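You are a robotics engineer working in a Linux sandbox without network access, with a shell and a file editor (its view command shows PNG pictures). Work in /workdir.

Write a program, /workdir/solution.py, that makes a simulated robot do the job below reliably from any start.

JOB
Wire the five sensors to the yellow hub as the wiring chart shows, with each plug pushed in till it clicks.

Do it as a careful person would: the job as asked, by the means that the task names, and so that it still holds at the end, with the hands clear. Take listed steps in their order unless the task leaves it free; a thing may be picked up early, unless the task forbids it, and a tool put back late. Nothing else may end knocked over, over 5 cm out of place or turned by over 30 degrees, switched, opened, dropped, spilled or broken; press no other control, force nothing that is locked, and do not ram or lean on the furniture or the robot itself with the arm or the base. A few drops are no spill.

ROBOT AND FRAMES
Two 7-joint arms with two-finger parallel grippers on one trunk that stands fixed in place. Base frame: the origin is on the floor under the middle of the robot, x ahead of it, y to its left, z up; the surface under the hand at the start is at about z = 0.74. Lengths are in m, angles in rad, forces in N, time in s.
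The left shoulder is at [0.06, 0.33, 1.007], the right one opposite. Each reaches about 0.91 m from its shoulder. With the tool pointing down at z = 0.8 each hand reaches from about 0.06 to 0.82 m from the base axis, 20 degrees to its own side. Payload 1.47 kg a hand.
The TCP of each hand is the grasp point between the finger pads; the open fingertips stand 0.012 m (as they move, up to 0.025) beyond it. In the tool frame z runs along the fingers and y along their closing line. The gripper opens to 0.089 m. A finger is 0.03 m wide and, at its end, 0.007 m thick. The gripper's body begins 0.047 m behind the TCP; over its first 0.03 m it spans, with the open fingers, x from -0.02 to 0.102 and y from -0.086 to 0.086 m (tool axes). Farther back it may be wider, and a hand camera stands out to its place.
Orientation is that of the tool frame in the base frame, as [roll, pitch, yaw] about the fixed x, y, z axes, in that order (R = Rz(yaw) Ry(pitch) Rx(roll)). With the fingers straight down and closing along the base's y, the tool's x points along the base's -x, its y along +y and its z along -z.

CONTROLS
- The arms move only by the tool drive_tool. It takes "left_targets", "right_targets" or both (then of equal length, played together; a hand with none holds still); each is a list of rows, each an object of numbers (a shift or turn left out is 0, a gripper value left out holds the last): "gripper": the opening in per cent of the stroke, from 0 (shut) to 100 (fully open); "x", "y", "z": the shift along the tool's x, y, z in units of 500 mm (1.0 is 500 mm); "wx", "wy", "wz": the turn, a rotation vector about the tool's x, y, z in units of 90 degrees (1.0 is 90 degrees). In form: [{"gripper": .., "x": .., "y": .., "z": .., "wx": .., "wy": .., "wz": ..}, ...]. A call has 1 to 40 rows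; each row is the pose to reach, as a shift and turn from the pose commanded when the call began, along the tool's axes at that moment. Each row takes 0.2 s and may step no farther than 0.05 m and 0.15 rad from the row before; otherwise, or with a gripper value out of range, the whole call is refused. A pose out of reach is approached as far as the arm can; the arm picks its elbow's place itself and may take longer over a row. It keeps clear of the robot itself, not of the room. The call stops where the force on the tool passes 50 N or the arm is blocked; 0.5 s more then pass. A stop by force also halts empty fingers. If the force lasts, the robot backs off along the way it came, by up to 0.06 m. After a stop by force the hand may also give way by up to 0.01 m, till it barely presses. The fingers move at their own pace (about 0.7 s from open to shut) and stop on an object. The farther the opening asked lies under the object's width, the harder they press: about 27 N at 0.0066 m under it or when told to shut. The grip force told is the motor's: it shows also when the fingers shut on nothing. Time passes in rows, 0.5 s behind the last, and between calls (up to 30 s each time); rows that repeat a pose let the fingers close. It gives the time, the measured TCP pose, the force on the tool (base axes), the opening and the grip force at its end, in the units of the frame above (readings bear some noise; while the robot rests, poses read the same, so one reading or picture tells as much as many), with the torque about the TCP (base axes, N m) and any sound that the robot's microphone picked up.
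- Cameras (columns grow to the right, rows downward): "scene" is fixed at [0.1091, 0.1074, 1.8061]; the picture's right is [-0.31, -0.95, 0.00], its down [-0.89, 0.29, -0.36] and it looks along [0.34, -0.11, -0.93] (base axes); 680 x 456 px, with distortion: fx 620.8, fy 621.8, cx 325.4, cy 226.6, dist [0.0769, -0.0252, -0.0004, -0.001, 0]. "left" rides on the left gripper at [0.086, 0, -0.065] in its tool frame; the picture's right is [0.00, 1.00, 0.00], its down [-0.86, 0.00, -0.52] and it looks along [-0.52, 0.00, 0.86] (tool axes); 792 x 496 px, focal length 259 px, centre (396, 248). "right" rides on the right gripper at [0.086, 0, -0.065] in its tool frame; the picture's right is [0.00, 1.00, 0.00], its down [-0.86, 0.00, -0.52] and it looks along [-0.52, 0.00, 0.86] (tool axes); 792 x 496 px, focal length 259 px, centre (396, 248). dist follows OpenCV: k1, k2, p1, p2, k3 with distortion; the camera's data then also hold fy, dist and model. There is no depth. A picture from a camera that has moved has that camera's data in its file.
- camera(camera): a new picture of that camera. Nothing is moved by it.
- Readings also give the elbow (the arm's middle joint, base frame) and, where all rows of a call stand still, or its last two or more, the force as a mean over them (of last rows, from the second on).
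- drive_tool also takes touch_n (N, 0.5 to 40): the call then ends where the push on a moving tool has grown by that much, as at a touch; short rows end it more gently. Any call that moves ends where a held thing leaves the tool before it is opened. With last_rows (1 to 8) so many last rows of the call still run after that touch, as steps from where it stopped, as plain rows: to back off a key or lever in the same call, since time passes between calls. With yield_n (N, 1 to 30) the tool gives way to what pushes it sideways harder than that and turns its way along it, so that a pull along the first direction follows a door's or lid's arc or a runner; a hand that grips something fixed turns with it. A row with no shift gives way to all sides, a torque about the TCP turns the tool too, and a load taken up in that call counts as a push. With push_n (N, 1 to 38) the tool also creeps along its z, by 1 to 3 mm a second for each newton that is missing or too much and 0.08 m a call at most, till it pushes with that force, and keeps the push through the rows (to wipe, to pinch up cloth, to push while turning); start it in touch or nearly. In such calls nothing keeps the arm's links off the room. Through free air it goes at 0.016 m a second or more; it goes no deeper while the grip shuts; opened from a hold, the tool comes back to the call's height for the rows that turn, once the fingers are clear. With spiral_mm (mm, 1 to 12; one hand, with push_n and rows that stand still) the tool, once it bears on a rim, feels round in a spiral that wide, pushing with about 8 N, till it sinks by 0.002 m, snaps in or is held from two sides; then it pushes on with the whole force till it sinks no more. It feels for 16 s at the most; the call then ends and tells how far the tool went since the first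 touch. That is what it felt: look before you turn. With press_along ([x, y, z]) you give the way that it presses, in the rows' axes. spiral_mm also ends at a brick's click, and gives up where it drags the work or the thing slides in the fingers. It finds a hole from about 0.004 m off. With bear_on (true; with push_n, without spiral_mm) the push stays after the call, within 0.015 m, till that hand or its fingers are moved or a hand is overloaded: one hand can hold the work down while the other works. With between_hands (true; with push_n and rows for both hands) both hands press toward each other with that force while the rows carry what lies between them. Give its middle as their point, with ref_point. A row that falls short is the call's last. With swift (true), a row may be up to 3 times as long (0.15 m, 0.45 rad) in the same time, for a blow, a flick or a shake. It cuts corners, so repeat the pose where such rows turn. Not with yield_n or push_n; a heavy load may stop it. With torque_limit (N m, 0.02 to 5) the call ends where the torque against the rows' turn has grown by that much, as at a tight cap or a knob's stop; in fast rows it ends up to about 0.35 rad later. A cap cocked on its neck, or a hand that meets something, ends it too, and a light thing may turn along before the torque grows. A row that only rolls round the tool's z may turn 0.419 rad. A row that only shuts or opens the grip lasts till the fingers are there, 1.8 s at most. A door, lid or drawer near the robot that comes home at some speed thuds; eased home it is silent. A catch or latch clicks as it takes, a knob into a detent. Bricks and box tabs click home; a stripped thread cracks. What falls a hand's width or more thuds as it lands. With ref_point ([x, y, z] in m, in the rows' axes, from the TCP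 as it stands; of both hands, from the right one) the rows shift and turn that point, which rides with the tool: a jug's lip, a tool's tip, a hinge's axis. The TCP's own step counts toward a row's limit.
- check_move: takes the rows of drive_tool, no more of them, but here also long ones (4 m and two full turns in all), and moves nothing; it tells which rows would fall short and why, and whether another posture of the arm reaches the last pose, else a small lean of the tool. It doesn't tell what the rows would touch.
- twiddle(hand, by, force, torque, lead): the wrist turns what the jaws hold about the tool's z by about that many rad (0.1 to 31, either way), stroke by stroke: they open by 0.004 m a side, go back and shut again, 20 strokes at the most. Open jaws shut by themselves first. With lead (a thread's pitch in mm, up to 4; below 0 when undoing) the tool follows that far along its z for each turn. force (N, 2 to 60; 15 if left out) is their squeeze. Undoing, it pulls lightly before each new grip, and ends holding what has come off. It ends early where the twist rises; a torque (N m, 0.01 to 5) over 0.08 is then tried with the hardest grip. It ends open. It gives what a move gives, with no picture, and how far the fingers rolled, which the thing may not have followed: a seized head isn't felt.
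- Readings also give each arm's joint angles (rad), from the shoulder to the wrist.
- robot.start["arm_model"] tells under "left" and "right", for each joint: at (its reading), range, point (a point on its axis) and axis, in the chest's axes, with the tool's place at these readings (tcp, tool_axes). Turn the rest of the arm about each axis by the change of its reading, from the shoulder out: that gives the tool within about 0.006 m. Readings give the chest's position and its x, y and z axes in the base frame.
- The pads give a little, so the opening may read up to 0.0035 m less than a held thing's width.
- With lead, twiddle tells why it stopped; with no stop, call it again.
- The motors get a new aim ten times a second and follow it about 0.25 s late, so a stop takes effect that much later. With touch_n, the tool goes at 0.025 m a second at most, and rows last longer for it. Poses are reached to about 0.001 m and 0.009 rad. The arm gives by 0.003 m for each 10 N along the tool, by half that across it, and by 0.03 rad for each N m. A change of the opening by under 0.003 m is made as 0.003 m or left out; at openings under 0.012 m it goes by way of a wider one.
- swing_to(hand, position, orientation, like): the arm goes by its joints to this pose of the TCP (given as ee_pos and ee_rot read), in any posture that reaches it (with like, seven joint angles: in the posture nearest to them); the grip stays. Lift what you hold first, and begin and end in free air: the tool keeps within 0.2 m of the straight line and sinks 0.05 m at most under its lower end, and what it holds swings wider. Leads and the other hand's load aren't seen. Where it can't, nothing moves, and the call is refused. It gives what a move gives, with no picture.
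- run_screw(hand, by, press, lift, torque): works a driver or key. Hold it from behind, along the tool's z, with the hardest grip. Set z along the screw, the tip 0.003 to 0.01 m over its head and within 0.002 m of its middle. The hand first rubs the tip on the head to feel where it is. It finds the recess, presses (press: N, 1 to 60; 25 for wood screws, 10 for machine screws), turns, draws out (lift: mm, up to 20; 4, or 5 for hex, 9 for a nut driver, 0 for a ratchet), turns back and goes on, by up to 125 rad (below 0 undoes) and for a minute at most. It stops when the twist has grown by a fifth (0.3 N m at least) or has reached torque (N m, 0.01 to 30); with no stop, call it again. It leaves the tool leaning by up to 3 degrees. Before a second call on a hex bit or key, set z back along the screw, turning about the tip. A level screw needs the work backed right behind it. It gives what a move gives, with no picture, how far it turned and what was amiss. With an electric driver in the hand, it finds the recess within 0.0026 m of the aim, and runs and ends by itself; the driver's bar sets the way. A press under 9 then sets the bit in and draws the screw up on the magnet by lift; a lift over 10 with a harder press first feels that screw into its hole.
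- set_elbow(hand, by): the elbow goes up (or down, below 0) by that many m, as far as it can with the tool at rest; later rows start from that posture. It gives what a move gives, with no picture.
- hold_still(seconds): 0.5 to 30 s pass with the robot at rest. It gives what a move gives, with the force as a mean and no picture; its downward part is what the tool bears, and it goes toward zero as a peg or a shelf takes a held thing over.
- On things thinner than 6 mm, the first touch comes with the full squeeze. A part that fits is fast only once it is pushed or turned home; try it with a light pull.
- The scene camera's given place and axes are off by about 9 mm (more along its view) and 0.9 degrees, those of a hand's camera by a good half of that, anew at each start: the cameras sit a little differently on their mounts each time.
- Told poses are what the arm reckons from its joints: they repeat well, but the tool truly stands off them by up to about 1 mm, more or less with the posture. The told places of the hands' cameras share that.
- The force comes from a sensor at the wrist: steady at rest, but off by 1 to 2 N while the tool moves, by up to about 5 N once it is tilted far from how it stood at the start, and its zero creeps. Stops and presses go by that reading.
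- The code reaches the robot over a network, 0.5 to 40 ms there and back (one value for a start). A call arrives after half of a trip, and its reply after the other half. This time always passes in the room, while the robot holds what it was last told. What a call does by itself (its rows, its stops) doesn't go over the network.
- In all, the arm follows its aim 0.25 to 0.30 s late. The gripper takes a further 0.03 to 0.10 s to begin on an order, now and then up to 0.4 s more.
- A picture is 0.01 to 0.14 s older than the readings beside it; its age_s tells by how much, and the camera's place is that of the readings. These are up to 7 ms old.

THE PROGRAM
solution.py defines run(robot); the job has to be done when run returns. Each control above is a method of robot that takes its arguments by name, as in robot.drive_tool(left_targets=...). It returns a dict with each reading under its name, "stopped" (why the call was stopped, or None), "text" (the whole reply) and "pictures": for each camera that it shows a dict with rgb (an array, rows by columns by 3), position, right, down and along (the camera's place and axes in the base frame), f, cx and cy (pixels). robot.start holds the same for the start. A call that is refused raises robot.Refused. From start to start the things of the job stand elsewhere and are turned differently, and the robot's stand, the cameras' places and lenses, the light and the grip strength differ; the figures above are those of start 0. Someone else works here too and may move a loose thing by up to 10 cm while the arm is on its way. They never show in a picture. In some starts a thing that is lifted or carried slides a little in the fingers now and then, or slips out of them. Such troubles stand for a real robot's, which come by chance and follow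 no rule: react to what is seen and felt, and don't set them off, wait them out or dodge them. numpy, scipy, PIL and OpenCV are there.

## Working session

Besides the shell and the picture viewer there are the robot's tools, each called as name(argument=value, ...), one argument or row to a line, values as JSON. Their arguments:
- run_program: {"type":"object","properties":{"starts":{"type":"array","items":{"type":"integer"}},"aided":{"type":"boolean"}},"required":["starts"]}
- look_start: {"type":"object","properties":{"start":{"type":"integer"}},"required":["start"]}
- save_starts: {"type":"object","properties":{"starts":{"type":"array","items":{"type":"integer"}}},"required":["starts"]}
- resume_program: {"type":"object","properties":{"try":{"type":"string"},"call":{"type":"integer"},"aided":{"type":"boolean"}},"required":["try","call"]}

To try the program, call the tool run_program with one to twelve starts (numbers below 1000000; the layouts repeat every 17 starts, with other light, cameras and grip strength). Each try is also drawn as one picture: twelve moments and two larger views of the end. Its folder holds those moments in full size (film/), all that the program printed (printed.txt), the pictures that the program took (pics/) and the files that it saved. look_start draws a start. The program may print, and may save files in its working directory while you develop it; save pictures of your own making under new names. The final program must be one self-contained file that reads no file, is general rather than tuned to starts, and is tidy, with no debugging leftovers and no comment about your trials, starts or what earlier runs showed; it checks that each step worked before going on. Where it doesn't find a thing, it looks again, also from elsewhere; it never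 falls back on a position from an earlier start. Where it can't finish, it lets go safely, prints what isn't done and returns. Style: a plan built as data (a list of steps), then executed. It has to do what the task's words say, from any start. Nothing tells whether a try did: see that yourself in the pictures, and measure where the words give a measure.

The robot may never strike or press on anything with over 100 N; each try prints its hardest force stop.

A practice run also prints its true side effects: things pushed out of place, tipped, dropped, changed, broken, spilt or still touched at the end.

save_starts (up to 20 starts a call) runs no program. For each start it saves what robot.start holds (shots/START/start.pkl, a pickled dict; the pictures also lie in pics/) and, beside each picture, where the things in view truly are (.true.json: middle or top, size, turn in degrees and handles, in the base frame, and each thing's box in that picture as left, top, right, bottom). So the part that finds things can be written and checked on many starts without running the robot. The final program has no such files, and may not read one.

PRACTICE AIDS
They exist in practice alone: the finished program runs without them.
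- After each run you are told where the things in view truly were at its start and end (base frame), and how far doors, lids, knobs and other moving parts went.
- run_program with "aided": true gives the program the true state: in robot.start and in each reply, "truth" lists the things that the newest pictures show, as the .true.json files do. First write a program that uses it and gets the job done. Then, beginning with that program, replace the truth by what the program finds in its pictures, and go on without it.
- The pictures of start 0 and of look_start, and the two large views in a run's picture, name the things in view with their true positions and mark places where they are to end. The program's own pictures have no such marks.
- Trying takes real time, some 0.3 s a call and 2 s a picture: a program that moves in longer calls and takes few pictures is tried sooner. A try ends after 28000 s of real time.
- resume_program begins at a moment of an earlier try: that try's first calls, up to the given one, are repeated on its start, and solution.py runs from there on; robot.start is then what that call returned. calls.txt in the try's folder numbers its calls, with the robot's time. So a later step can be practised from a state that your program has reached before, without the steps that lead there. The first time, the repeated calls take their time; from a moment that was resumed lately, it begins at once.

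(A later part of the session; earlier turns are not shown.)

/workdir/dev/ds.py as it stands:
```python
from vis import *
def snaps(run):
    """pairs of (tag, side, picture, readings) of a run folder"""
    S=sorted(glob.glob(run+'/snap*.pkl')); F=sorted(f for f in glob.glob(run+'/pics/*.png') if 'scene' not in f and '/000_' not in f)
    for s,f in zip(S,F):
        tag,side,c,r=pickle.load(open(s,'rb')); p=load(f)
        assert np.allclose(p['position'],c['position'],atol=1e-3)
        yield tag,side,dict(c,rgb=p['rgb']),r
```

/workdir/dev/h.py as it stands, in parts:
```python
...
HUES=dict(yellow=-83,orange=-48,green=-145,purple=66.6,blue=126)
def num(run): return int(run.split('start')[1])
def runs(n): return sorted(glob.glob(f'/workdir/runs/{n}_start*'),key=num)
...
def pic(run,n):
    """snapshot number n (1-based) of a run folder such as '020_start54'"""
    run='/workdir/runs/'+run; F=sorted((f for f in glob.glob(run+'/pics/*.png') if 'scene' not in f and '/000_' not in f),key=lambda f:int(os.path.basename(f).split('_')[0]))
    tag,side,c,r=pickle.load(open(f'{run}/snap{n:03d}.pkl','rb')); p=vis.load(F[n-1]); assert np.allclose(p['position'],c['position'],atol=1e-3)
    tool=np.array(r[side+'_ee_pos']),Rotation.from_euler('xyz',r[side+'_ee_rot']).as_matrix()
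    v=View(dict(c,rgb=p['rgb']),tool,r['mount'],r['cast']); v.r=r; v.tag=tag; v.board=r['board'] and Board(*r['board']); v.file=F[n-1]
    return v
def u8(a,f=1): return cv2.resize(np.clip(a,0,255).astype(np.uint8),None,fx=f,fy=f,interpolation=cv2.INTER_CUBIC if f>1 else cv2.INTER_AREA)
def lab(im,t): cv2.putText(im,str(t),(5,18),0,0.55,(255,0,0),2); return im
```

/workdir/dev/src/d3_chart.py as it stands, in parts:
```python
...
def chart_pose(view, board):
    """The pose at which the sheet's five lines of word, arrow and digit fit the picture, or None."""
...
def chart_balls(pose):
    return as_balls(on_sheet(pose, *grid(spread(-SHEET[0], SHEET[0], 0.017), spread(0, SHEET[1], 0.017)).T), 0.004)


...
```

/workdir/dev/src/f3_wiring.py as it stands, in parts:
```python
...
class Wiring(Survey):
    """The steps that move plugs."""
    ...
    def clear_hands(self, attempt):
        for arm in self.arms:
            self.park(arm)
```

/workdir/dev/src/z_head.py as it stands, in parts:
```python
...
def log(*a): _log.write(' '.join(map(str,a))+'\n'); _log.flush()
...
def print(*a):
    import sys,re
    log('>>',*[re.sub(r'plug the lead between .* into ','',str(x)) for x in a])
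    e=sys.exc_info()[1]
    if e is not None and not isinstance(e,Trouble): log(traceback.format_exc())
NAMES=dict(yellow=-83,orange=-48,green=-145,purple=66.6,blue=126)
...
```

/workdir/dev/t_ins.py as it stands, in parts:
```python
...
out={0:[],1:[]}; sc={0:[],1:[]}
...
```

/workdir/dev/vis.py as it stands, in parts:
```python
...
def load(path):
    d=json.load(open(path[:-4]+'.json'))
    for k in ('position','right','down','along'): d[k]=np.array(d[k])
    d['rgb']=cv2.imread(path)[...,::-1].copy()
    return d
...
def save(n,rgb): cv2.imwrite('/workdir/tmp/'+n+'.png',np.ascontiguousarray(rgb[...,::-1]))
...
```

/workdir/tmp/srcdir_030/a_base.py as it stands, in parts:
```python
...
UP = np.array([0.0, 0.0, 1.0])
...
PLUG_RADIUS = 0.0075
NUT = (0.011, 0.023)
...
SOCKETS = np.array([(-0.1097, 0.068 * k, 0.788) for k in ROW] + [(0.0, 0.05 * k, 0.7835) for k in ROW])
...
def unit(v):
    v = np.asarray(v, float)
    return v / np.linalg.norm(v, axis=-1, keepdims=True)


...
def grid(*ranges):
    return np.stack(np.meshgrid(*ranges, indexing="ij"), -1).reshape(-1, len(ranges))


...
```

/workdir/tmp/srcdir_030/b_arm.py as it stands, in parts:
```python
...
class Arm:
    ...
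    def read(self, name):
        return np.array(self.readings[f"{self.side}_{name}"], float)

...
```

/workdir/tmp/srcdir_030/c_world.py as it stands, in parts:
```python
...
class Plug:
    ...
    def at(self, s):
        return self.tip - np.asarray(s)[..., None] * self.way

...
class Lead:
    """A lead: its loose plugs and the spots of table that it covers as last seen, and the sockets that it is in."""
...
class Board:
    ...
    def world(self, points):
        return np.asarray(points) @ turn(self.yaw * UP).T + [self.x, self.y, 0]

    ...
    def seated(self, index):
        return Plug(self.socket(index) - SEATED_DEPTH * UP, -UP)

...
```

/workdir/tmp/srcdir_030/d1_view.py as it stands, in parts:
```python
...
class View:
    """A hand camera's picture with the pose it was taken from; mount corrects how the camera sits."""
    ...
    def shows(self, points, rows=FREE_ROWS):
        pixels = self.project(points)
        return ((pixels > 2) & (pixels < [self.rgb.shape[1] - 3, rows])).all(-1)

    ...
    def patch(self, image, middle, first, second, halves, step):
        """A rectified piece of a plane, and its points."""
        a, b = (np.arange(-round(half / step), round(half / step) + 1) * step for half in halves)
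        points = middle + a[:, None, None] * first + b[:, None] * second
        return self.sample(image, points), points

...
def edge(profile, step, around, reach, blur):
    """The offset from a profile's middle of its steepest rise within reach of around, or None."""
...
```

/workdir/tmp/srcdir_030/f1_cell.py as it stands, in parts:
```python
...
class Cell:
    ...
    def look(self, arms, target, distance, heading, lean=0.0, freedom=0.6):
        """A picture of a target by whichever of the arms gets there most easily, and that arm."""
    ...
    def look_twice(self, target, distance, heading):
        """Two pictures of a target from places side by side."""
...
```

```bash
cd /workdir/dev; cat > t_hi.py <<'E'
from h import *
run,s=sys.argv[1],int(sys.argv[2]); out=[]
for f in sorted(glob.glob('/workdir/runs/'+run+'/snap*.pkl')):
    tag,_,_,r=pickle.load(open(f,'rb'))
    if not r['board']: continue
    B=Board(*r['board'])
    for t in r.get('truth',[]):
        if t['name'].endswith('plug') and np.linalg.norm(B.world(SOCKETS[s]+0.0125*UP)-t['centre'])<0.008: out.append(f"{f[-7:-4]}:{t['centre'][2]:.3f}/{t['tilt']}")
print(' '.join(out))
E
python3 t_hi.py 031_start357 0; python3 t_hi.py 031_start371 1; for r in 357:0 371:1; do f=/workdir/runs/031_start${r%:*}/log.txt; n=$(grep -n "hover socket ${r#*:} " $f | tail -1 | cut -d: -f1); sed -n "$n,+32p" $f | cut -c1-150 | awk '/insert calls/{print;exit}{print}'; done
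```

```text
090:0.800/1 091:0.800/1 092:0.800/1 093:0.800/1 094:0.800/1 095:0.800/1 096:0.800/1 097:0.801/3 098:0.801/3 099:0.801/3 100:0.801/3 101:0.801/3 102:0.801/3 103:0.801/3 111:0.800/1 112:0.800/1 113:0.800/1 114:0.803/4 115:0.803/4 116:0.803/4 117:0.803/4 118:0.803/4 119:0.803/4 120:0.803/2 121:0.803/2 122:0.803/2 123:0.803/2 124:0.803/2 125:0.803/2 126:0.803/2
054:0.800/4 055:0.800/4 056:0.800/4 057:0.800/4 058:0.800/4 059:0.800/4 060:0.800/4 061:0.800/4 062:0.800/3 063:0.801/4 064:0.801/4 065:0.801/4 066:0.801/4 067:0.801/4 068:0.801/4 069:0.801/4 070:0.801/4 071:0.801/4 072:0.801/4 073:0.801/4 074:0.801/4 075:0.801/4 076:0.801/4 077:0.801/4 078:0.801/4 079:0.801/4 080:0.803/2 081:0.803/2 082:0.803/2 083:0.803/2 084:0.803/2 085:0.803/2 086:0.803/2 087:0.803/2 088:0.803/2 089:0.803/2 090:0.803/2 091:0.803/2 092:0.803/2 093:0.803/2 094:0.803/2 095:0.803/2 096:0.803/2 097:0.803/3 098:0.803/2 099:0.803/2 100:0.803/2 101:0.803/2 102:0.803/2 103:0.803/2 104:0.803/2 105:0.803/2 106:0.803/2 107:0.803/2 108:0.803/2 109:0.803/2 110:0.803/2 111:0.803/2 112:0.803/2 113:0.803/2 114:0.803/2 115:0.803/2 116:0.803/2 117:0.803/2 118:0.803/2 119:0.803/2 120:0.803/2 121:0.803/2 122:0.803/2 123:0.803/2 124:0.803/2 125:0.803/2 126:0.803/2 127:0.803/2 128:0.803/2 129:0.803/2 130:0.803/1 131:0.803/1 132:0.803/1 133:0.803/1 134:0.803/1 135:0.803/1 136:0.803/1
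  hover socket 0 heading 90 slide 1.4 hole [0.2 0.5 0. ]
     t=1148.3 {} tip [-0.4 -0.   6.6] true [-0. -1.  6.] tilt 1 lean -30.1 F [ 0.3 -0.4  0.2] gf 24.7  
     t=1150.8 {'touch_n': 2.5} tip [-0.2 -0.7 -2.7] true [-0. -1. -2.] tilt 1 lean -30.1 F [ 0.2 -1.2  0.7] gf 24.0  
     t=1151.6 {} tip [-0.3 -0.6 -2.5] true [-0. -1. -2.] tilt 1 lean -30.2 F [-0.3 -2.6  2.5] gf 24.4  
     t=1152.3 {} tip [-0.3 -0.6 -3.7] true [-0. -1. -3.] tilt 1 lean -30.3 F [-0.6 -1.5  4.8] gf 24.4  
     t=1153.0 {} tip [-0.1 -0.6 -5.6] true [-0. -1. -5.] tilt 1 lean -30.0 F [-1.7 -0.8  6.2] gf 24.2  
     t=1153.8 {} tip [-0.1 -0.5 -6. ] true [-0. -1. -6.] tilt 1 lean -29.9 F [-0.5  0.2  7.4] gf 24.2  
     t=1154.5 {} tip [-0.3 -0.8 -7.1] true [-0. -1. -7.] tilt 1 lean -30.1 F [-0.1  2.  10.6] gf 24.6  
     t=1155.2 {} tip [-0.3 -0.8 -7.6] true [-0. -1. -7.] tilt 1 lean -30.1 F [-0.4  2.3 13.3] gf 24.4  
     t=1156.0 {} tip [-0.3 -0.5 -7.9] true [-0. -1. -7.] tilt 1 lean -29.8 F [-0.2  2.6 15.1] gf 24.6  
     t=1156.7 {} tip [ -0.3  -0.5 -11.6] true [ -0.  -1. -11.] tilt 1 lean -30.0 F [ 3.2  0.5 10.7] gf 24.5 snap 
     t=1157.4 {} tip [ -0.3  -0.4 -11.6] true [ -0.  -1. -11.] tilt 1 lean -30.3 F [ 3.2  0.8 14. ] gf 24.0  
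     t=1158.2 {} tip [ -0.   -0.6 -11.9] true [ -0.  -1. -11.] tilt 2 lean -28.4 F [ 3.3  0.1 16.3] gf 23.3  
     t=1158.9 {} tip [ -0.8  -0.4 -12.1] true [ -0.  -1. -12.] tilt 0 lean -31.5 F [-0.2  0.6 21.1] gf 24.7  
     t=1159.6 {} tip [ -0.3  -0.6 -12.2] true [ -0.  -1. -12.] tilt 1 lean -30.4 F [ 1.  -1.2 22.1] gf 24.0  
     t=1160.3 {} tip [ -0.3  -0.6 -12.2] true [ -0.  -1. -11.] tilt 1 lean -30.3 F [ 0.9 -3.1 16.5] gf 24.4  
     t=1161.1 {} tip [ -0.   -0.4 -12.1] true [ -0.  -1. -11.] tilt 1 lean -29.6 F [ 2.5 -5.9 10.4] gf 24.1  
     t=1161.8 {} tip [ -0.   -0.4 -12.2] true [ -0.  -1. -11.] tilt 1 lean -29.8 F [ 2.3 -6.5  5.8] gf 24.2  
  insert calls 17 tilt 1 aim [ 0.5 -0.6] t=1162
  hover socket 1 heading 67 slide 1.1 hole [0.13  0.709 0.   ]
     t=610.9 {} tip [ 0.2 -0.6  7.7] true [ 1. -1.  7.] tilt 1 lean -30.2 F [-0.1  0.2 -0.3] gf 22.7  
     t=613.9 {'touch_n': 2.5} tip [-0.1 -0.7 -3.5] true [ 1. -1. -3.] tilt 1 lean -30.4 F [-0.7 -0.7  0.1] gf 22.7  
     t=614.7 {} tip [-0.1 -0.8 -3.2] true [-0. -1. -2.] tilt 1 lean -30.1 F [0.  0.7 1.9] gf 22.5  
     t=615.5 {} tip [-0.2 -0.8 -4.1] true [-0. -1. -3.] tilt 0 lean -30.0 F [0.1 0.7 4.1] gf 22.7  
     t=616.2 {} tip [-0.2 -0.9 -4.5] true [-0. -1. -4.] tilt 1 lean -30.4 F [0.  1.7 5.4] gf 22.4  
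     t=617.0 {} tip [-0.1 -0.7 -6.6] true [-0. -1. -6.] tilt 0 lean -30.0 F [0.2 1.1 6.3] gf 22.9  
     t=617.7 {} tip [-0.2 -0.8 -6.7] true [-0. -1. -6.] tilt 1 lean -30.2 F [-0.5  0.2  7.5] gf 22.8  
     t=618.5 {} tip [-0.1 -0.5 -7.1] true [-0. -1. -6.] tilt 1 lean -30.2 F [0.1 0.7 9.8] gf 22.9  
     t=619.3 {} tip [-0.2 -0.5 -7.4] true [-0. -1. -6.] tilt 1 lean -30.3 F [ 0.2  1.4 11. ] gf 22.3  
     t=620.0 {} tip [-0.1 -0.6 -7.9] true [-0. -1. -7.] tilt 1 lean -30.3 F [ 0.4  2.8 13.3] gf 22.6  
     t=620.8 {} tip [-0.1 -0.8 -8.2] true [ 1. -1. -8.] tilt 2 lean -31.9 F [ 1.1  3.5 15.4] gf 22.8  
     t=621.5 {} tip [ -0.4  -0.5 -11.5] true [  1.  -0. -11.] tilt 4 lean -34.2 F [-1.2 -2.1 11.3] gf 22.7 snap 
     t=622.5 {} tip [ -0.4  -0.7 -12.3] true [  1.  -1. -11.] tilt 1 lean -30.3 F [-1.1 -3.  12.7] gf 22.9  
     t=623.3 {} tip [ -0.1  -0.5 -12.3] true [ -0.  -1. -11.] tilt 1 lean -28.9 F [-0.1 -3.4 14.7] gf 22.8  
     t=624.0 {} tip [ -0.7  -0.5 -12.4] true [  1.  -1. -11.] tilt 1 lean -31.1 F [-1.6 -1.4 18.1] gf 22.4  
     t=624.8 {} tip [ -0.6  -0.6 -12.5] true [ -0.  -1. -12.] tilt 0 lean -30.5 F [-1.2 -0.4 20.2] gf 22.5  
     t=625.6 {} tip [ -0.5  -0.6 -12.5] true [ -0.  -1. -12.] tilt 0 lean -30.3 F [-1.8 -2.6 15.8] gf 22.7  
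     t=626.3 {} tip [ -0.3  -0.3 -12.6] true [ -0.  -1. -12.] tilt 0 lean -29.9 F [-2.5 -2.6 12.8] gf 22.6  
     t=627.1 {} tip [ -0.3  -0.2 -12.5] true [ -0.  -1. -12.] tilt 0 lean -29.8 F [-1.   0.2 10.8] gf 22.9  
  insert calls 19 tilt 1 aim [-1.  -1.6] t=627
```

```bash
cd /workdir/runs; show(){ f=$1/log.txt; a=$(grep -n "  pic $2 " $f | cut -d: -f1); b=$(grep -n "  pic $3 " $f | cut -d: -f1); sed -n "$a,${b}p" $f | grep -v '^     t=.*  $' | cut -c1-230; }; show 031_start357 111 118; echo; echo ======; show 031_start371 77 84
```

```text
  pic 111 t=1177 wall=3257 look<look_twice right [ 0.678 -0.491  0.989] [-160.   -0.] q [-0.   0.6 -0.4  1.1  0.2  1.4  2.4]
  pic 112 t=1179 wall=3260 look_twice<rescan right [ 0.637 -0.379  0.987] [-160.   -0.] q [ 0.2  0.4 -0.4  1.5  0.1  1.3  2.6]
  found yellow [[ 0.486 -0.238  0.753] h175 r-25 m0.90]<ye [0.486, -0.237, 0.753] h345 t68> 17
  route to 7: cost 7.2 right s20 [[ 0.486 -0.238  0.753] h175 r-25 m0.90] stage [[0.528 0.224 0.747] h120 r0 m1.00]
  pic 113 t=1192 wall=3277 pick_up<g right [ 0.473 -0.238  0.846] [175.  -5.] q [ 0.6 -0.  -0.3  2.5 -0.1  0.6 -2.8]
  closed w=0.0141 gf=0.9  z 0.7434 ('ye', 77) [-1.7  0.7 -3.3]
  lay [-0.013  0.27 ] 119 -1.5
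>> port 3: the plug slid out of the fingers
  pic 114 t=1220 wall=3359 look<look_twice left [0.563 0.198 0.987] [-160.    0.] q [ 0.5  0.2 -0.3  1.8  0.   1.2 -2.6]
  pic 115 t=1221 wall=3361 look_twice<rescan left [0.604 0.086 0.988] [-160.    0.] q [ 0.6  0.4 -0.2  1.4  0.1  1.3 -2.4]
  found yellow [[0.514 0.071 0.779] h158 r-11 m0.67]<ye [0.514, 0.073, 0.782] h232 t84> 95
  route to 7: cost 5.8 right s20 [[0.514 0.071 0.779] h158 r-11 m0.67] stage [[0.393 0.293 0.747] h140 r0 m1.00]
  pic 116 t=1233 wall=3377 pick_up<g right [0.515 0.072 0.875] [158.   9.] q [ 0.8  0.6 -0.1  1.5  0.2  1.2 -2.2]
  closed w=0.0152 gf=25.2  z 0.7749 ('ye', 84) [0.8 0.3 3.6]
  lay [-0.147  0.34 ] 140 -1.7
     !! drive_tool None stopped in row 6 (right hand): the held thing left the tool; the commanded pose is now the measured one ['lay_down', 'carry', 'go', 'go', 'drive', 'send']
     SHORT [0.458 0.171 0.877] [0.392 0.293 0.783] [146.624  13.923] [140.  20.] [ 0.86  0.71 -0.06  1.29  0.3   1.21 -1.86] clock: 1241.3
left_ee_pos: [0.3602, 0.4202, 1.0802]
left_ee_rot: [-3.138, 0.003, -0.002]
left_force: [0.2, -0.6, -0.6]
left_wrist_torque: [0.1, 0.04, -0.02]
left_width: 0.0249
left_gripper_force: 0.0
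left_joint angles: [0.253, -0.616, -0.382, 2.218, -0.222, 1.508, -0.051]
left_elbow: [-0.0601, 0.3809, 1.2741]
right_ee_pos: [0.4582, 0.1714, 0.8773]
right_ee_rot: [-3.133, -0.243, 2.557]
right_force: [-0.6, 0.1, 0.3]
right_wrist_torque: [0.0, -0.08, 0.01]
right_width: 0.0141
right_gripper_force: 0.
>> port 3: the right hand fell short (stopped in row 6 (right hand): the held thing left the tool; the commanded pose is now the measured one)
  pic 117 t=1248 wall=3403 look<look_twice right [0.562 0.055 0.988] [180.  -0.] q [ 0.7  0.6 -0.1  1.2  0.1  1.4 -2.5]
  pic 118 t=1249 wall=3404 look_twice<rescan right [ 0.562 -0.064  0.988] [180.  -0.] q [ 0.6  0.3 -0.2  1.6  0.1  1.2 -2.7]

======
  pic 77 t=871 wall=2679 pick_up<g left [0.71  0.208 0.84 ] [88.  0.] q [ 0.4  0.8 -0.3  1.3  0.2  1.1  1.6]
  closed w=0.0144 gf=1.9  z 0.7475 ('or', 90) [ 0.  -0.4  0.5]
  lay [-0.08  0.37] 80 1.4
  pic 78 t=886 wall=2708 settle<g left [0.662 0.207 0.765] [80. 60.] q [ 0.9  1.2 -0.7  1.2 -0.4  1.2  2.1]
  nose -0.3 s=27.9 90
  closed w=0.0148 gf=23.3  z 0.7467 ('or', 90) [-1.1 -0.1  0.3]
  pic 79 t=892 wall=2721 hover<g left [ 0.739 -0.032  0.871] [103. -30.] q [ 0.5  1.  -0.2  0.9  0.7  1.   1.9]
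  hover socket 5 heading 103 slide 0.9 hole [0.259 0.658 0.   ]
     t=905.4 {} tip [ -0.4  -0.4 -12.3] true [ -1.  -1. -12.] tilt 0 lean -29.9 F [-0.6 -1.7 12.8] gf 23.1 snap 
  insert calls 21 tilt 1 aim [-0.9 -0.6] t=911
>> done: port 1
     !! swing_to None stopped (left hand): the arm was blocked; the commanded pose is now the measured one ['look_twice', 'look', 'travel', 'park', 'swing_over', 'swing']
>> the left arm did not finish its swing
     !! drive_tool None stopped in row 1 (left hand): the arm was blocked; the commanded pose is now the measured one ['travel', 'park', 'swing_over', 'shift', 'drive', 'send']
     !! swing_to None stopped (left hand): the force on the tool passed its limit at 50 N (the readings are from after the stop); the commanded pose is now the measured one ['look_twice', 'look', 'travel', 'park', 'swing_over', 's
>> the left arm did not finish its swing
  pic 80 t=943 wall=2860 look<look_twice right [ 0.758 -0.326  0.979] [160. -20.] q [ 0.2  0.6 -0.2  1.4 -0.   0.9 -2.7]
  pic 81 t=944 wall=2863 look_twice<rescan right [ 0.8   -0.214  0.978] [160. -20.] q [ 0.3  0.8 -0.2  0.9 -0.1  1.1 -2.6]
  pic 82 t=949 wall=2871 look<look_twice right [ 0.624 -0.512  0.986] [140. -10.] q [ 0.   0.3 -0.4  1.7  0.   1.  -2.8]
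  pic 83 t=951 wall=2875 look_twice<rescan right [ 0.7   -0.421  0.987] [140. -10.] q [ 0.1  0.5 -0.3  1.4  0.   1.2 -2.6]
  found blue [[ 0.595 -0.43   0.747] h342 r0 m0.94]<bl [0.594, -0.429, 0.748] h342 t90> 29
  route to 8: cost -5.7 right s-20 LETGO [[ 0.595 -0.43   0.747] h342 r0 m0.94] stage [[ 0.65  -0.425  0.747] h100 r0 m1.00]
  pic 84 t=959 wall=2888 pick_up<g right [ 0.6   -0.432  0.841] [-19. -20.] q [ 0.   0.7 -0.4  1.4  0.3  1.4 -0. ]
```

```bash
cd /workdir/dev; cat > t_hi2.py <<'E'
from h import *
import collections
# all rises of seated plugs in aided runs
for N in ('020','021','022','023','024','025','026','029','030','031'):
  for run in runs(N):
    last={}; ev=[]
    for f in sorted(glob.glob(run+'/snap*.pkl')):
        x=pickle.load(open(f,'rb')); r=x[3]
        if not r.get('board'): continue
        B=Board(*r['board'])
        for t in r.get('truth',[]):
            if t['name'].endswith('plug'):
                d=np.linalg.norm(B.world(SOCKETS+0.0125*UP)-t['centre'],axis=1); s=int(d.argmin())
                if d.min()<0.012:
                    z=round(1e3*(t['centre'][2]-(0.8 if s<5 else 0.796)))
                    if z>=2 and last.get(s,0)<2: ev.append((s,z,f[-7:-4]))
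                    last[s]=z
    if ev: print(os.path.basename(run),ev,'end',{s:z for s,z in last.items() if z>=2})
E
python3 t_hi2.py
```

```text
020_start56 [(1, 2, '066')] end {1: 2}
022_start57 [(2, 2, '065')] end {}
031_start357 [(0, 3, '114')] end {0: 3}
031_start371 [(1, 3, '080'), (5, 3, '080')] end {1: 3}
```

```bash
cd /workdir/runs/031_start371; awk '$2>905 && $2<952' calls.txt; ls film; cd /workdir/dev; python3 - <<'E'
from h import *
ims=[lab(u8(pic('031_start371',k).rgb,0.85),k) for k in (78,79,80,81)]
vis.save('a',vis.grid(ims,2))
for k in (79,80):
    r=pic('031_start371',k).r; print(r['left_ee_pos'],r['left_ee_rot'],r['left_joint angles'],r['left_force'])
E
```

```text
604 905.4 s drive_tool
605 906.1 s drive_tool
606 906.9 s drive_tool
607 907.7 s drive_tool
608 908.4 s drive_tool
609 909.2 s drive_tool
610 910.0 s drive_tool
611 910.8 s drive_tool
612 912.6 s drive_tool
613 914.0 s drive_tool
614 915.3 s drive_tool
615 919.9 s drive_tool
616 922.4 s drive_tool
617 924.9 s drive_tool
618 931.3 s drive_tool
619 933.3 s swing_to
620 934.0 s drive_tool
621 934.7 s swing_to
622 936.0 s drive_tool
623 938.3 s swing_to
624 942.2 s swing_to
625 943.1 s drive_tool
626 943.1 s camera
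627 944.5 s drive_tool
628 944.5 s camera
629 946.3 s drive_tool
630 948.0 s swing_to
631 948.9 s drive_tool
632 948.9 s camera
633 951.1 s drive_tool
634 951.1 s camera
00_0s.png
01_60s.png
02_103s.png
03_170s.png
04_242s.png
05_376s.png
06_527s.png
07_769s.png
08_900s.png
09_1108s.png
10_1298s.png
11_1478s.png
[0.7394, -0.0318, 0.8706] [3.138, 0.522, 1.801] [0.463, 1.007, -0.154, 0.927, 0.665, 0.984, 1.888] [-0.1, -0.1, -0.3]
[0.3601, 0.4197, 1.0797] [-3.14, -0.003, 0.002] [0.25, -0.621, -0.38, 2.225, -0.22, 1.501, -0.047] [-0.3, -0.2, 0.1]
```

View /workdir/tmp/a.png

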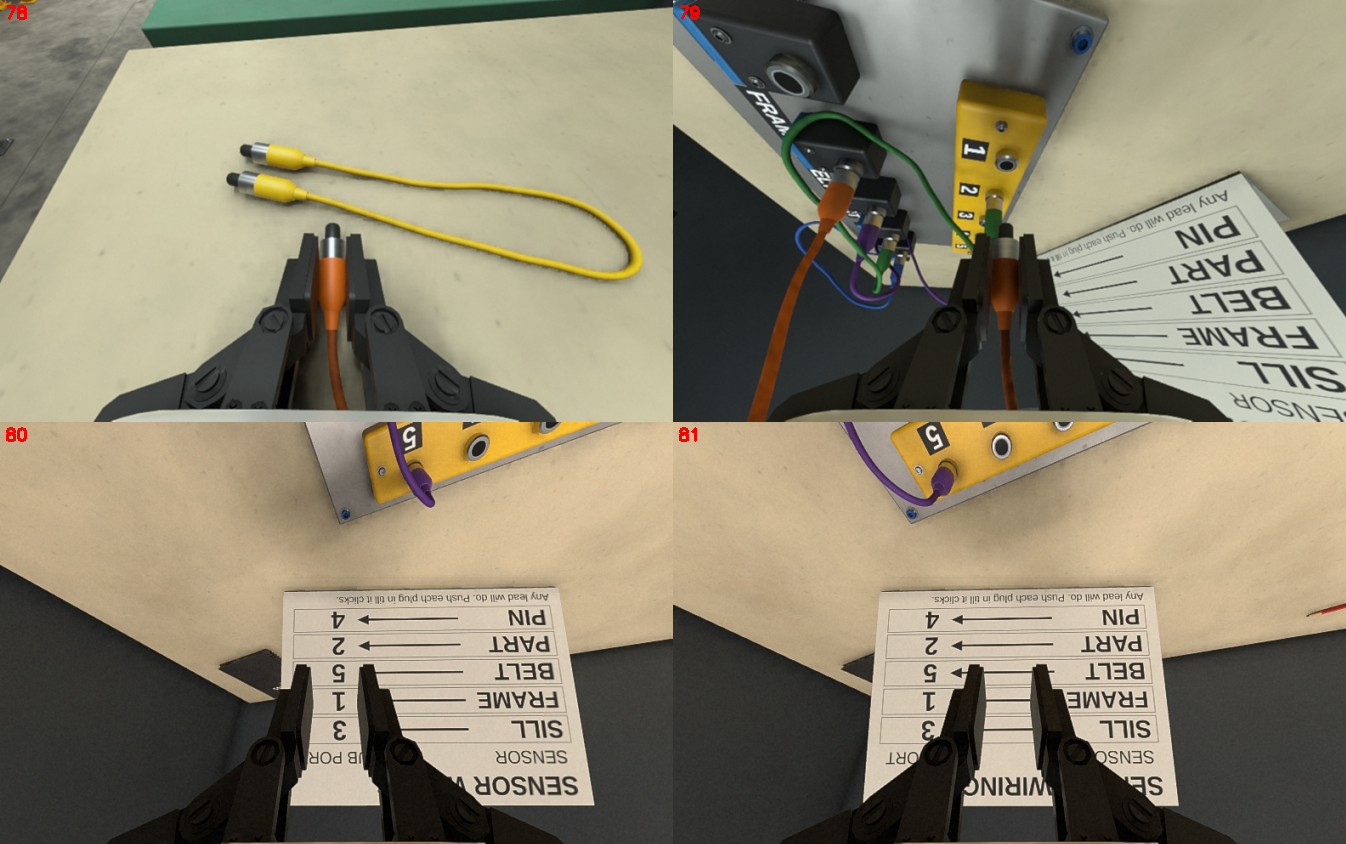

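```bash
cd /workdir/dev; cat > t_hi3.py <<'E'
from h import *
def body_shift(view,hue,plug,side):
    step=0.0002
    image,pts=view.patch((view.chroma*np.exp(-1j*hue)).real,plug.at(NUT[1])+PLUG_RADIUS*side,-plug.way,np.cross(side,plug.way),(0.022,0.0045),step)
    profile=np.median(image,axis=1)
    slide=edge(profile,step,0,0.008,0.0008)
    if slide is None or not view.shows(pts[60:-60]).all(): return None
    k=round(len(profile)/2+slide/step)
    return slide,profile[k+10:k+40].mean()-profile[k-40:k-10].mean(),profile[k+10:k+40].mean()
out=[]
for run in runs('031')+runs('030')[:4]:
    if '369' in run: continue
    name=os.path.basename(run)
    for f in sorted(glob.glob(run+'/snap*.pkl'))[20:]:
        tag,_,_,r=pickle.load(open(f,'rb'))
        if 'look' not in tag: continue
        B=Board(*r['board']); v=None
        for t in r.get('truth',[]):
            if t['name'].endswith('plug'):
                d=np.linalg.norm(B.world(SOCKETS+0.0125*UP)-t['centre'],axis=1); s=int(d.argmin())
                if d.min()<0.006:
                    v=v or pic(name,int(f[-7:-4])); p=B.seated(s); to=v.place-p.at(NUT[1])
                    m=body_shift(v,np.radians(HUES[t['name'].split()[0]]),p,unit(to*[1,1,0]))
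                    if m: out.append((num(run),int(f[-7:-4]),s,list(HUES).index(t['name'].split()[0]),np.degrees(np.arccos(unit(to)[2])),np.linalg.norm(to),1e3*(t['centre'][2]-(0.8 if s<5 else 0.796)),1e3*m[0],m[1],m[2],t['tilt']))
np.save('/workdir/tmp/hi.npy',out)
E
time python3 t_hi3.py; python3 - <<'E'
import numpy as np
A=np.load('/workdir/tmp/hi.npy'); print(len(A))
for lo in range(10,70,10):
  for s,(a,b) in (('sens',(0,5)),('hub',(5,10))):
    m=(A[:,4]>=lo)&(A[:,4]<lo+10)&(A[:,8]>0.35)&(A[:,2]>=a)&(A[:,2]<b); e=A[m,7]-A[m,6]
    if m.sum()>5: print(lo,s,m.sum(),'dist',A[m,5].mean().round(2),np.percentile(e,[2,10,25,50,75,90,98]).round(1))
for c in range(5):
    m=(A[:,4]>=35)&(A[:,8]>0.35)&(A[:,3]==c); e=A[m,7]-A[m,6]; print(c,m.sum(),np.percentile(e,[2,10,25,50,75,90,98]).round(1))
E
```

```text
2386
10 sens 159 dist 0.25 [-6.2 -4.  -1.1  0.9  2.6  4.8  6.6]
10 hub 25 dist 0.26 [-1.1 -0.4  1.5  3.8  5.3  6.7  7.2]
20 sens 226 dist 0.27 [-5.8 -3.4 -1.9 -0.4  0.7  1.9  4.4]
20 hub 132 dist 0.28 [-2.6 -1.2 -0.2  1.5  2.4  3.6  5.6]
30 sens 238 dist 0.3 [-3.5 -2.2 -1.2 -0.4  0.5  1.3  2.9]
30 hub 351 dist 0.3 [-2.9 -1.2 -0.4  0.6  1.5  2.8  3.6]
40 sens 237 dist 0.35 [-2.9 -1.9 -1.3 -0.6  0.2  1.   2.9]
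40 hub 259 dist 0.35 [-2.1 -1.2 -0.5  0.5  1.1  1.9  3.5]
50 sens 162 dist 0.43 [-2.9 -1.6 -1.3 -0.6  0.1  1.7  6.1]
50 hub 161 dist 0.43 [-1.6 -0.9 -0.5  0.   0.7  1.6  2.6]
60 sens 26 dist 0.52 [-1.8 -1.7 -1.3 -0.9  0.1  0.5  4.1]
60 hub 24 dist 0.51 [-1.8 -1.  -0.9 -0.3  1.3  2.6  2.8]
0 94 [-1.5 -0.9 -0.5  0.1  0.9  2.   2.8]
1 252 [-2.8 -1.6 -1.  -0.3  0.7  1.5  3.8]
2 316 [-2.9 -1.6 -1.1 -0.3  0.6  1.6  5.9]
3 321 [-2.9 -1.6 -1.  -0.1  1.   1.8  3. ]
4 168 [-2.6 -1.6 -0.7 -0.   0.8  2.2  3. ]
real	0m24.905s
user	0m21.115s
sys	0m2.780s
```

```bash
cd /workdir/dev; tail -3 ../runs/031_start357/calls.txt ../runs/031_start371/calls.txt; tail -n1 ../runs/031_start357/log.txt;  tail -n1 ../runs/031_start371/log.txt; cat > mkstate.py <<'E'
from h import *
def state(name):
    run='/workdir/runs/'+name; st={}
    for f in sorted(glob.glob(run+'/snap*.pkl')):
        tag,side,c,r=pickle.load(open(f,'rb')); st[side]=(np.array(r['mount']).tolist(),np.array(r['cast']).tolist()); st['board']=r['board'] and [float(x) for x in r['board']]
    v=pic(name,1); st['sheet']=chart_pose(v,v.board).tolist()
    end=open(run+'/log.txt').read().split('END')[-1].strip(); t,rest=end.split(' ',1); st['leads']=eval(rest)
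    return round(float(t)),st
open('src/z_state.py','w').write('STATES='+repr(dict(state(n) for n in sys.argv[1:]))+'''
def revive(robot):
    robot.start['pictures']={s:robot.camera(camera=s)['pictures'][s] for s in ('left','right')}
    st=STATES[min(STATES,key=lambda t:abs(t-robot.start['clock']))]
    c=Wiring(robot); c.board=Board(*st['board']); c.chart=chart_balls(np.array(st['sheet'])); c.ports=[7,5,9,6,8]
    for a in c.arms: a.mount,a.cast=map(np.array,st[a.side])
    c.leads=[Lead(np.radians(NAMES[n]),[],sockets=s) for n,s in st['leads']]
    return c
''')
E
python3 mkstate.py 031_start357 031_start371; cut -c1-300 src/z_state.py | head -2
cat > src/z_views.py <<'E'
def run(robot):
    c=revive(robot)
    def see(y,d,h,lean,x=-0.055):
        try: c.look([c.arms[int(y<0 or (y==0 and h>0))]],c.board.world([x,y,0.8]),d,np.pi+c.board.yaw+h,np.radians(lean))
        except Trouble as t: print(t)
    c.look_twice(c.board.world([-0.055, 0, 0.79]), 0.26, np.pi+c.board.yaw)
    for sign in (1,-1):
        for y,d,h,lean in ((0.03,0.24,0,-40),(0.14,0.24,0,-35),(0.06,0.24,-0.8,-40),(0.06,0.24,-1.3,-35),(0.06,0.24,-2.0,-30),(0.08,0.2,0,-10)):
            see(sign*y,d,sign*h,lean)
    c.clear_hands(0)
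E
./build.sh z_head.py z_state.py z_views.py
```

```text
END 1344.2 [('purple', [np.int64(9), 2]), ('blue', [4, np.int64(8)]), ('orange', [np.int64(5), 1]), ('green', [np.int64(6), 3]), ('yellow', [0, np.int64(7)])]
END 1478.2 [('purple', [np.int64(9), 2]), ('blue', [4, np.int64(8)]), ('green', [np.int64(6), 3]), ('yellow', [0, np.int64(7)]), ('orange', [1, np.int64(5)])]
STATES={1344: {'right': ([0.00631326115487821, 0.0016894431261251256, 0.0007156534344558259, -0.003741894388596749, -0.0031021222315878614, 0.0019470175284639689], [0.02076122283935547, -0.079261474609375]), 'board': [0.5433343145535844, -0.04984346385925036, 7.830060602484732e-05], 'left': ([-3.732
def revive(robot):
1864 /workdir/solution.py
tail: option used in invalid context -- 3
```

resume_program(
  try="031_start357",
  call=849,
  aided=true,
)

```text
start 357: the program ran to its end; ended at 1421 s after 60 calls; force stops 0; side effects: none; picture: runs/032_start357/film.png
truly, at the start (base frame, m): yellow lead middle [0.615, 0.423, 0.743]; yellow plug middle [0.479, 0.429, 0.747], turned -83.0 degrees; yellow plug middle [0.485, 0.383, 0.747], turned -83.0 degrees; orange lead middle [0.499, 0.304, 0.743]; orange plug middle [0.362, 0.31, 0.747], turned -83.0 degrees; orange plug middle [0.368, 0.265, 0.747], turned -83.0 degrees; green lead middle [0.53, 0.172, 0.743]; green plug middle [0.397, 0.203, 0.747], turned -94.0 degrees; green plug middle [0.394, 0.158, 0.747], turned -94.0 degrees; purple lead middle [0.57, -0.336, 0.743]; purple plug middle [0.444, -0.285, 0.747], turned -103.0 degrees; purple plug middle [0.434, -0.329, 0.747], turned -103.0 degrees; blue lead middle [0.569, -0.47, 0.743]; blue plug middle [0.451, -0.401, 0.747], turned -111.0 degrees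; blue plug middle [0.435, -0.444, 0.747], turned -111.0 degrees; wiring chart middle [0.757, -0.09, 0.873], turned -92.0 degrees
truly, at the end (base frame, m): yellow lead middle [0.505, 0.0, 0.836]; yellow plug middle [0.544, -0.05, 0.796], turned -144.0 degrees; yellow plug middle [0.435, 0.087, 0.803], turned -10.0 degrees; orange lead middle [0.511, -0.023, 0.812]; orange plug middle [0.434, 0.019, 0.8], turned 148.0 degrees; orange plug middle [0.544, 0.049, 0.796], turned -104.0 degrees; green lead middle [0.457, -0.003, 0.805]; green plug middle [0.434, -0.118, 0.8], turned -116.0 degrees; green plug middle [0.544, 0.0, 0.796], turned 11.0 degrees; purple lead middle [0.465, -0.121, 0.805]; purple plug middle [0.434, -0.05, 0.8], turned 136.0 degrees; purple plug middle [0.544, -0.149, 0.796], turned 152.0 degrees; blue lead middle [0.53, -0.184, 0.803]; blue plug middle [0.434, -0.185, 0.8], turned 154.0 degrees; blue plug middle [0.544, -0.1, 0.796], turned -90.0 degrees
```

resume_program(
  try="031_start371",
  call=970,
  aided=true,
)

```text
start 371: the program ran to its end; ended at 1568 s after 60 calls; force stops 1, the hardest at 50 N; side effects: none; picture: runs/033_start371/film.png
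truly, at the start (base frame, m): yellow lead middle [0.755, 0.241, 0.743]; yellow plug middle [0.636, 0.309, 0.747], turned -112.0 degrees; yellow plug middle [0.621, 0.266, 0.747], turned -110.0 degrees; orange lead middle [0.793, 0.125, 0.746]; orange plug middle [0.697, 0.221, 0.748], turned -124.0 degrees; orange plug middle [0.668, 0.181, 0.747], turned -122.0 degrees; green lead middle [0.715, 0.136, 0.743]; green plug middle [0.579, 0.117, 0.747], turned -73.0 degrees; green plug middle [0.594, 0.075, 0.747], turned -74.0 degrees; purple lead middle [0.67, -0.416, 0.743]; purple plug middle [0.538, -0.384, 0.747], turned -94.0 degrees; purple plug middle [0.535, -0.43, 0.747], turned -94.0 degrees; blue lead middle [0.706, -0.483, 0.743]; blue plug middle [0.57, -0.478, 0.747], turned -82.0 degrees; blue plug middle [0.576, -0.523, 0.747], turned -82.0 degrees
truly, at the end (base frame, m): yellow lead middle [0.665, -0.061, 0.831]; yellow plug middle [0.634, -0.014, 0.8], turned -180.0 degrees; yellow plug middle [0.743, -0.15, 0.796], turned 158.0 degrees; orange lead middle [0.703, -0.11, 0.86]; orange plug middle [0.634, -0.082, 0.803], turned 78.0 degrees; orange plug middle [0.744, -0.05, 0.796], turned -71.0 degrees; green lead middle [0.657, -0.104, 0.813]; green plug middle [0.744, -0.1, 0.796], turned -78.0 degrees; green plug middle [0.635, -0.217, 0.8], turned 122.0 degrees; purple lead middle [0.665, -0.22, 0.811]; purple plug middle [0.634, -0.15, 0.8], turned 145.0 degrees; purple plug middle [0.744, -0.25, 0.796], turned -176.0 degrees; blue lead middle [0.713, -0.296, 0.867]; blue plug middle [0.634, -0.286, 0.8], turned 168.0 degrees; blue plug middle [0.744, -0.201, 0.796], turned -162.0 degrees
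```

```bash
cd /workdir/dev; cut -c1-150 ../runs/032_start357/log.txt; grep -c pic ../runs/033_start371/log.txt; grep -v pic ../runs/033_start371/log.txt; ls ../runs/032_start357/pics | head -12; python3 - <<'E'
from h import *
def rpic(run,n):
    run='/workdir/runs/'+run; tag,side,c,r=pickle.load(open(f'{run}/snap{n:03d}.pkl','rb'))
    F=[f for f in glob.glob(run+f'/pics/*{side}.png') if np.allclose(json.load(open(f[:-3]+'json'))['position'],c['position'],atol=3e-4)]
    tool=np.array(r[side+'_ee_pos']),Rotation.from_euler('xyz',r[side+'_ee_rot']).as_matrix()
    v=View(dict(c,rgb=vis.load(F[0])['rgb']),tool,r['mount'],r['cast']); v.r=r; v.board=Board(*r['board']); return v
import inspect
ims=[lab(u8(rpic('032_start357',k).rgb[:290,100:700][::-1,::-1],1.1),k) for k in range(1,9)]
vis.save('a',vis.grid(ims,2))
E
cat >> h.py <<'E'
def rpic(run,n):
    run='/workdir/runs/'+run; tag,side,c,r=pickle.load(open(f'{run}/snap{n:03d}.pkl','rb'))
    F=[f for f in glob.glob(run+f'/pics/*{side}.png') if np.allclose(json.load(open(f[:-3]+'json'))['position'],c['position'],atol=3e-4)]
    tool=np.array(r[side+'_ee_pos']),Rotation.from_euler('xyz',r[side+'_ee_rot']).as_matrix()
    v=View(dict(c,rgb=vis.load(F[0])['rgb']),tool,r['mount'],r['cast']); v.r=r; v.board=Board(*r['board']); return v
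E
```

```text
  pic 1 t=1349 wall=2469 look<look_twice right [ 0.516 -0.06   0.979] [160.  -0.] q [ 0.6  0.2 -0.1  1.8  0.   1.2 -2.3]
  pic 2 t=1350 wall=2472 look_twice<run right [ 0.475 -0.173  0.978] [160.  -0.] q [ 0.5 -0.1 -0.2  2.1 -0.   1.1 -2.4]
  pic 3 t=1358 wall=2484 look<see left [ 0.434 -0.019  0.964] [-180.  -30.] q [ 0.9 -0.1  0.   2.2 -0.6  0.7 -1.8]
  pic 4 t=1361 wall=2489 look<see left [0.448 0.09  0.969] [-180.  -25.] q [ 0.7 -0.3 -0.1  2.4 -0.5  0.7 -2.2]
  pic 5 t=1364 wall=2494 look<see left [0.439 0.033 0.965] [154. -30.] q [ 0.8 -0.2 -0.1  2.5 -0.3  0.4 -2.6]
  pic 6 t=1367 wall=2499 look<see left [0.431 0.05  0.959] [145. -35.] q [ 0.9 -0.3 -0.3  2.6 -0.4  0.2 -2.8]
  pic 7 t=1375 wall=2509 look<see left [0.511 0.06  0.964] [ 65. -30.] q [ 0.6  0.2 -0.2  1.8  0.6  1.2  1.2]
  pic 8 t=1382 wall=2518 look<see left [0.483 0.03  0.937] [-180.  -20.] q [ 0.6  0.   0.   2.2 -0.3  0.7 -2.2]
  pic 9 t=1391 wall=2531 look<see right [ 0.433 -0.08   0.964] [179. -30.] q [ 0.7 -0.3 -0.   2.5 -0.6  0.6 -2. ]
  pic 10 t=1394 wall=2537 look<see right [ 0.448 -0.19   0.969] [180. -25.] q [ 0.5 -0.4 -0.1  2.6 -0.4  0.6 -2.4]
  pic 11 t=1397 wall=2542 look<see right [ 0.439 -0.135  0.964] [-154.  -30.] q [ 0.8 -0.5 -0.4  2.7 -0.4  0.4 -2.8]
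  pic 12 t=1405 wall=2553 look<see right [ 0.493 -0.179  0.958] [-86. -35.] q [ 0.4 -0.  -0.3  2.2  0.7  1.1  1.2]
  pic 13 t=1408 wall=2558 look<see right [ 0.51  -0.16   0.964] [-66. -30.] q [ 0.4  0.1 -0.3  1.9  0.6  1.3  1.1]
  pic 14 t=1415 wall=2568 look<see right [ 0.484 -0.13   0.937] [-180.  -20.] q [ 0.7 -0.2 -0.2  2.4 -0.3  0.6 -2.4]
14
909_scene.json
909_scene.png
910_left.json
910_left.png
911_right.json
911_right.png
914_right.json
914_right.png
916_right.json
916_right.png
921_left.json
921_left.png
```

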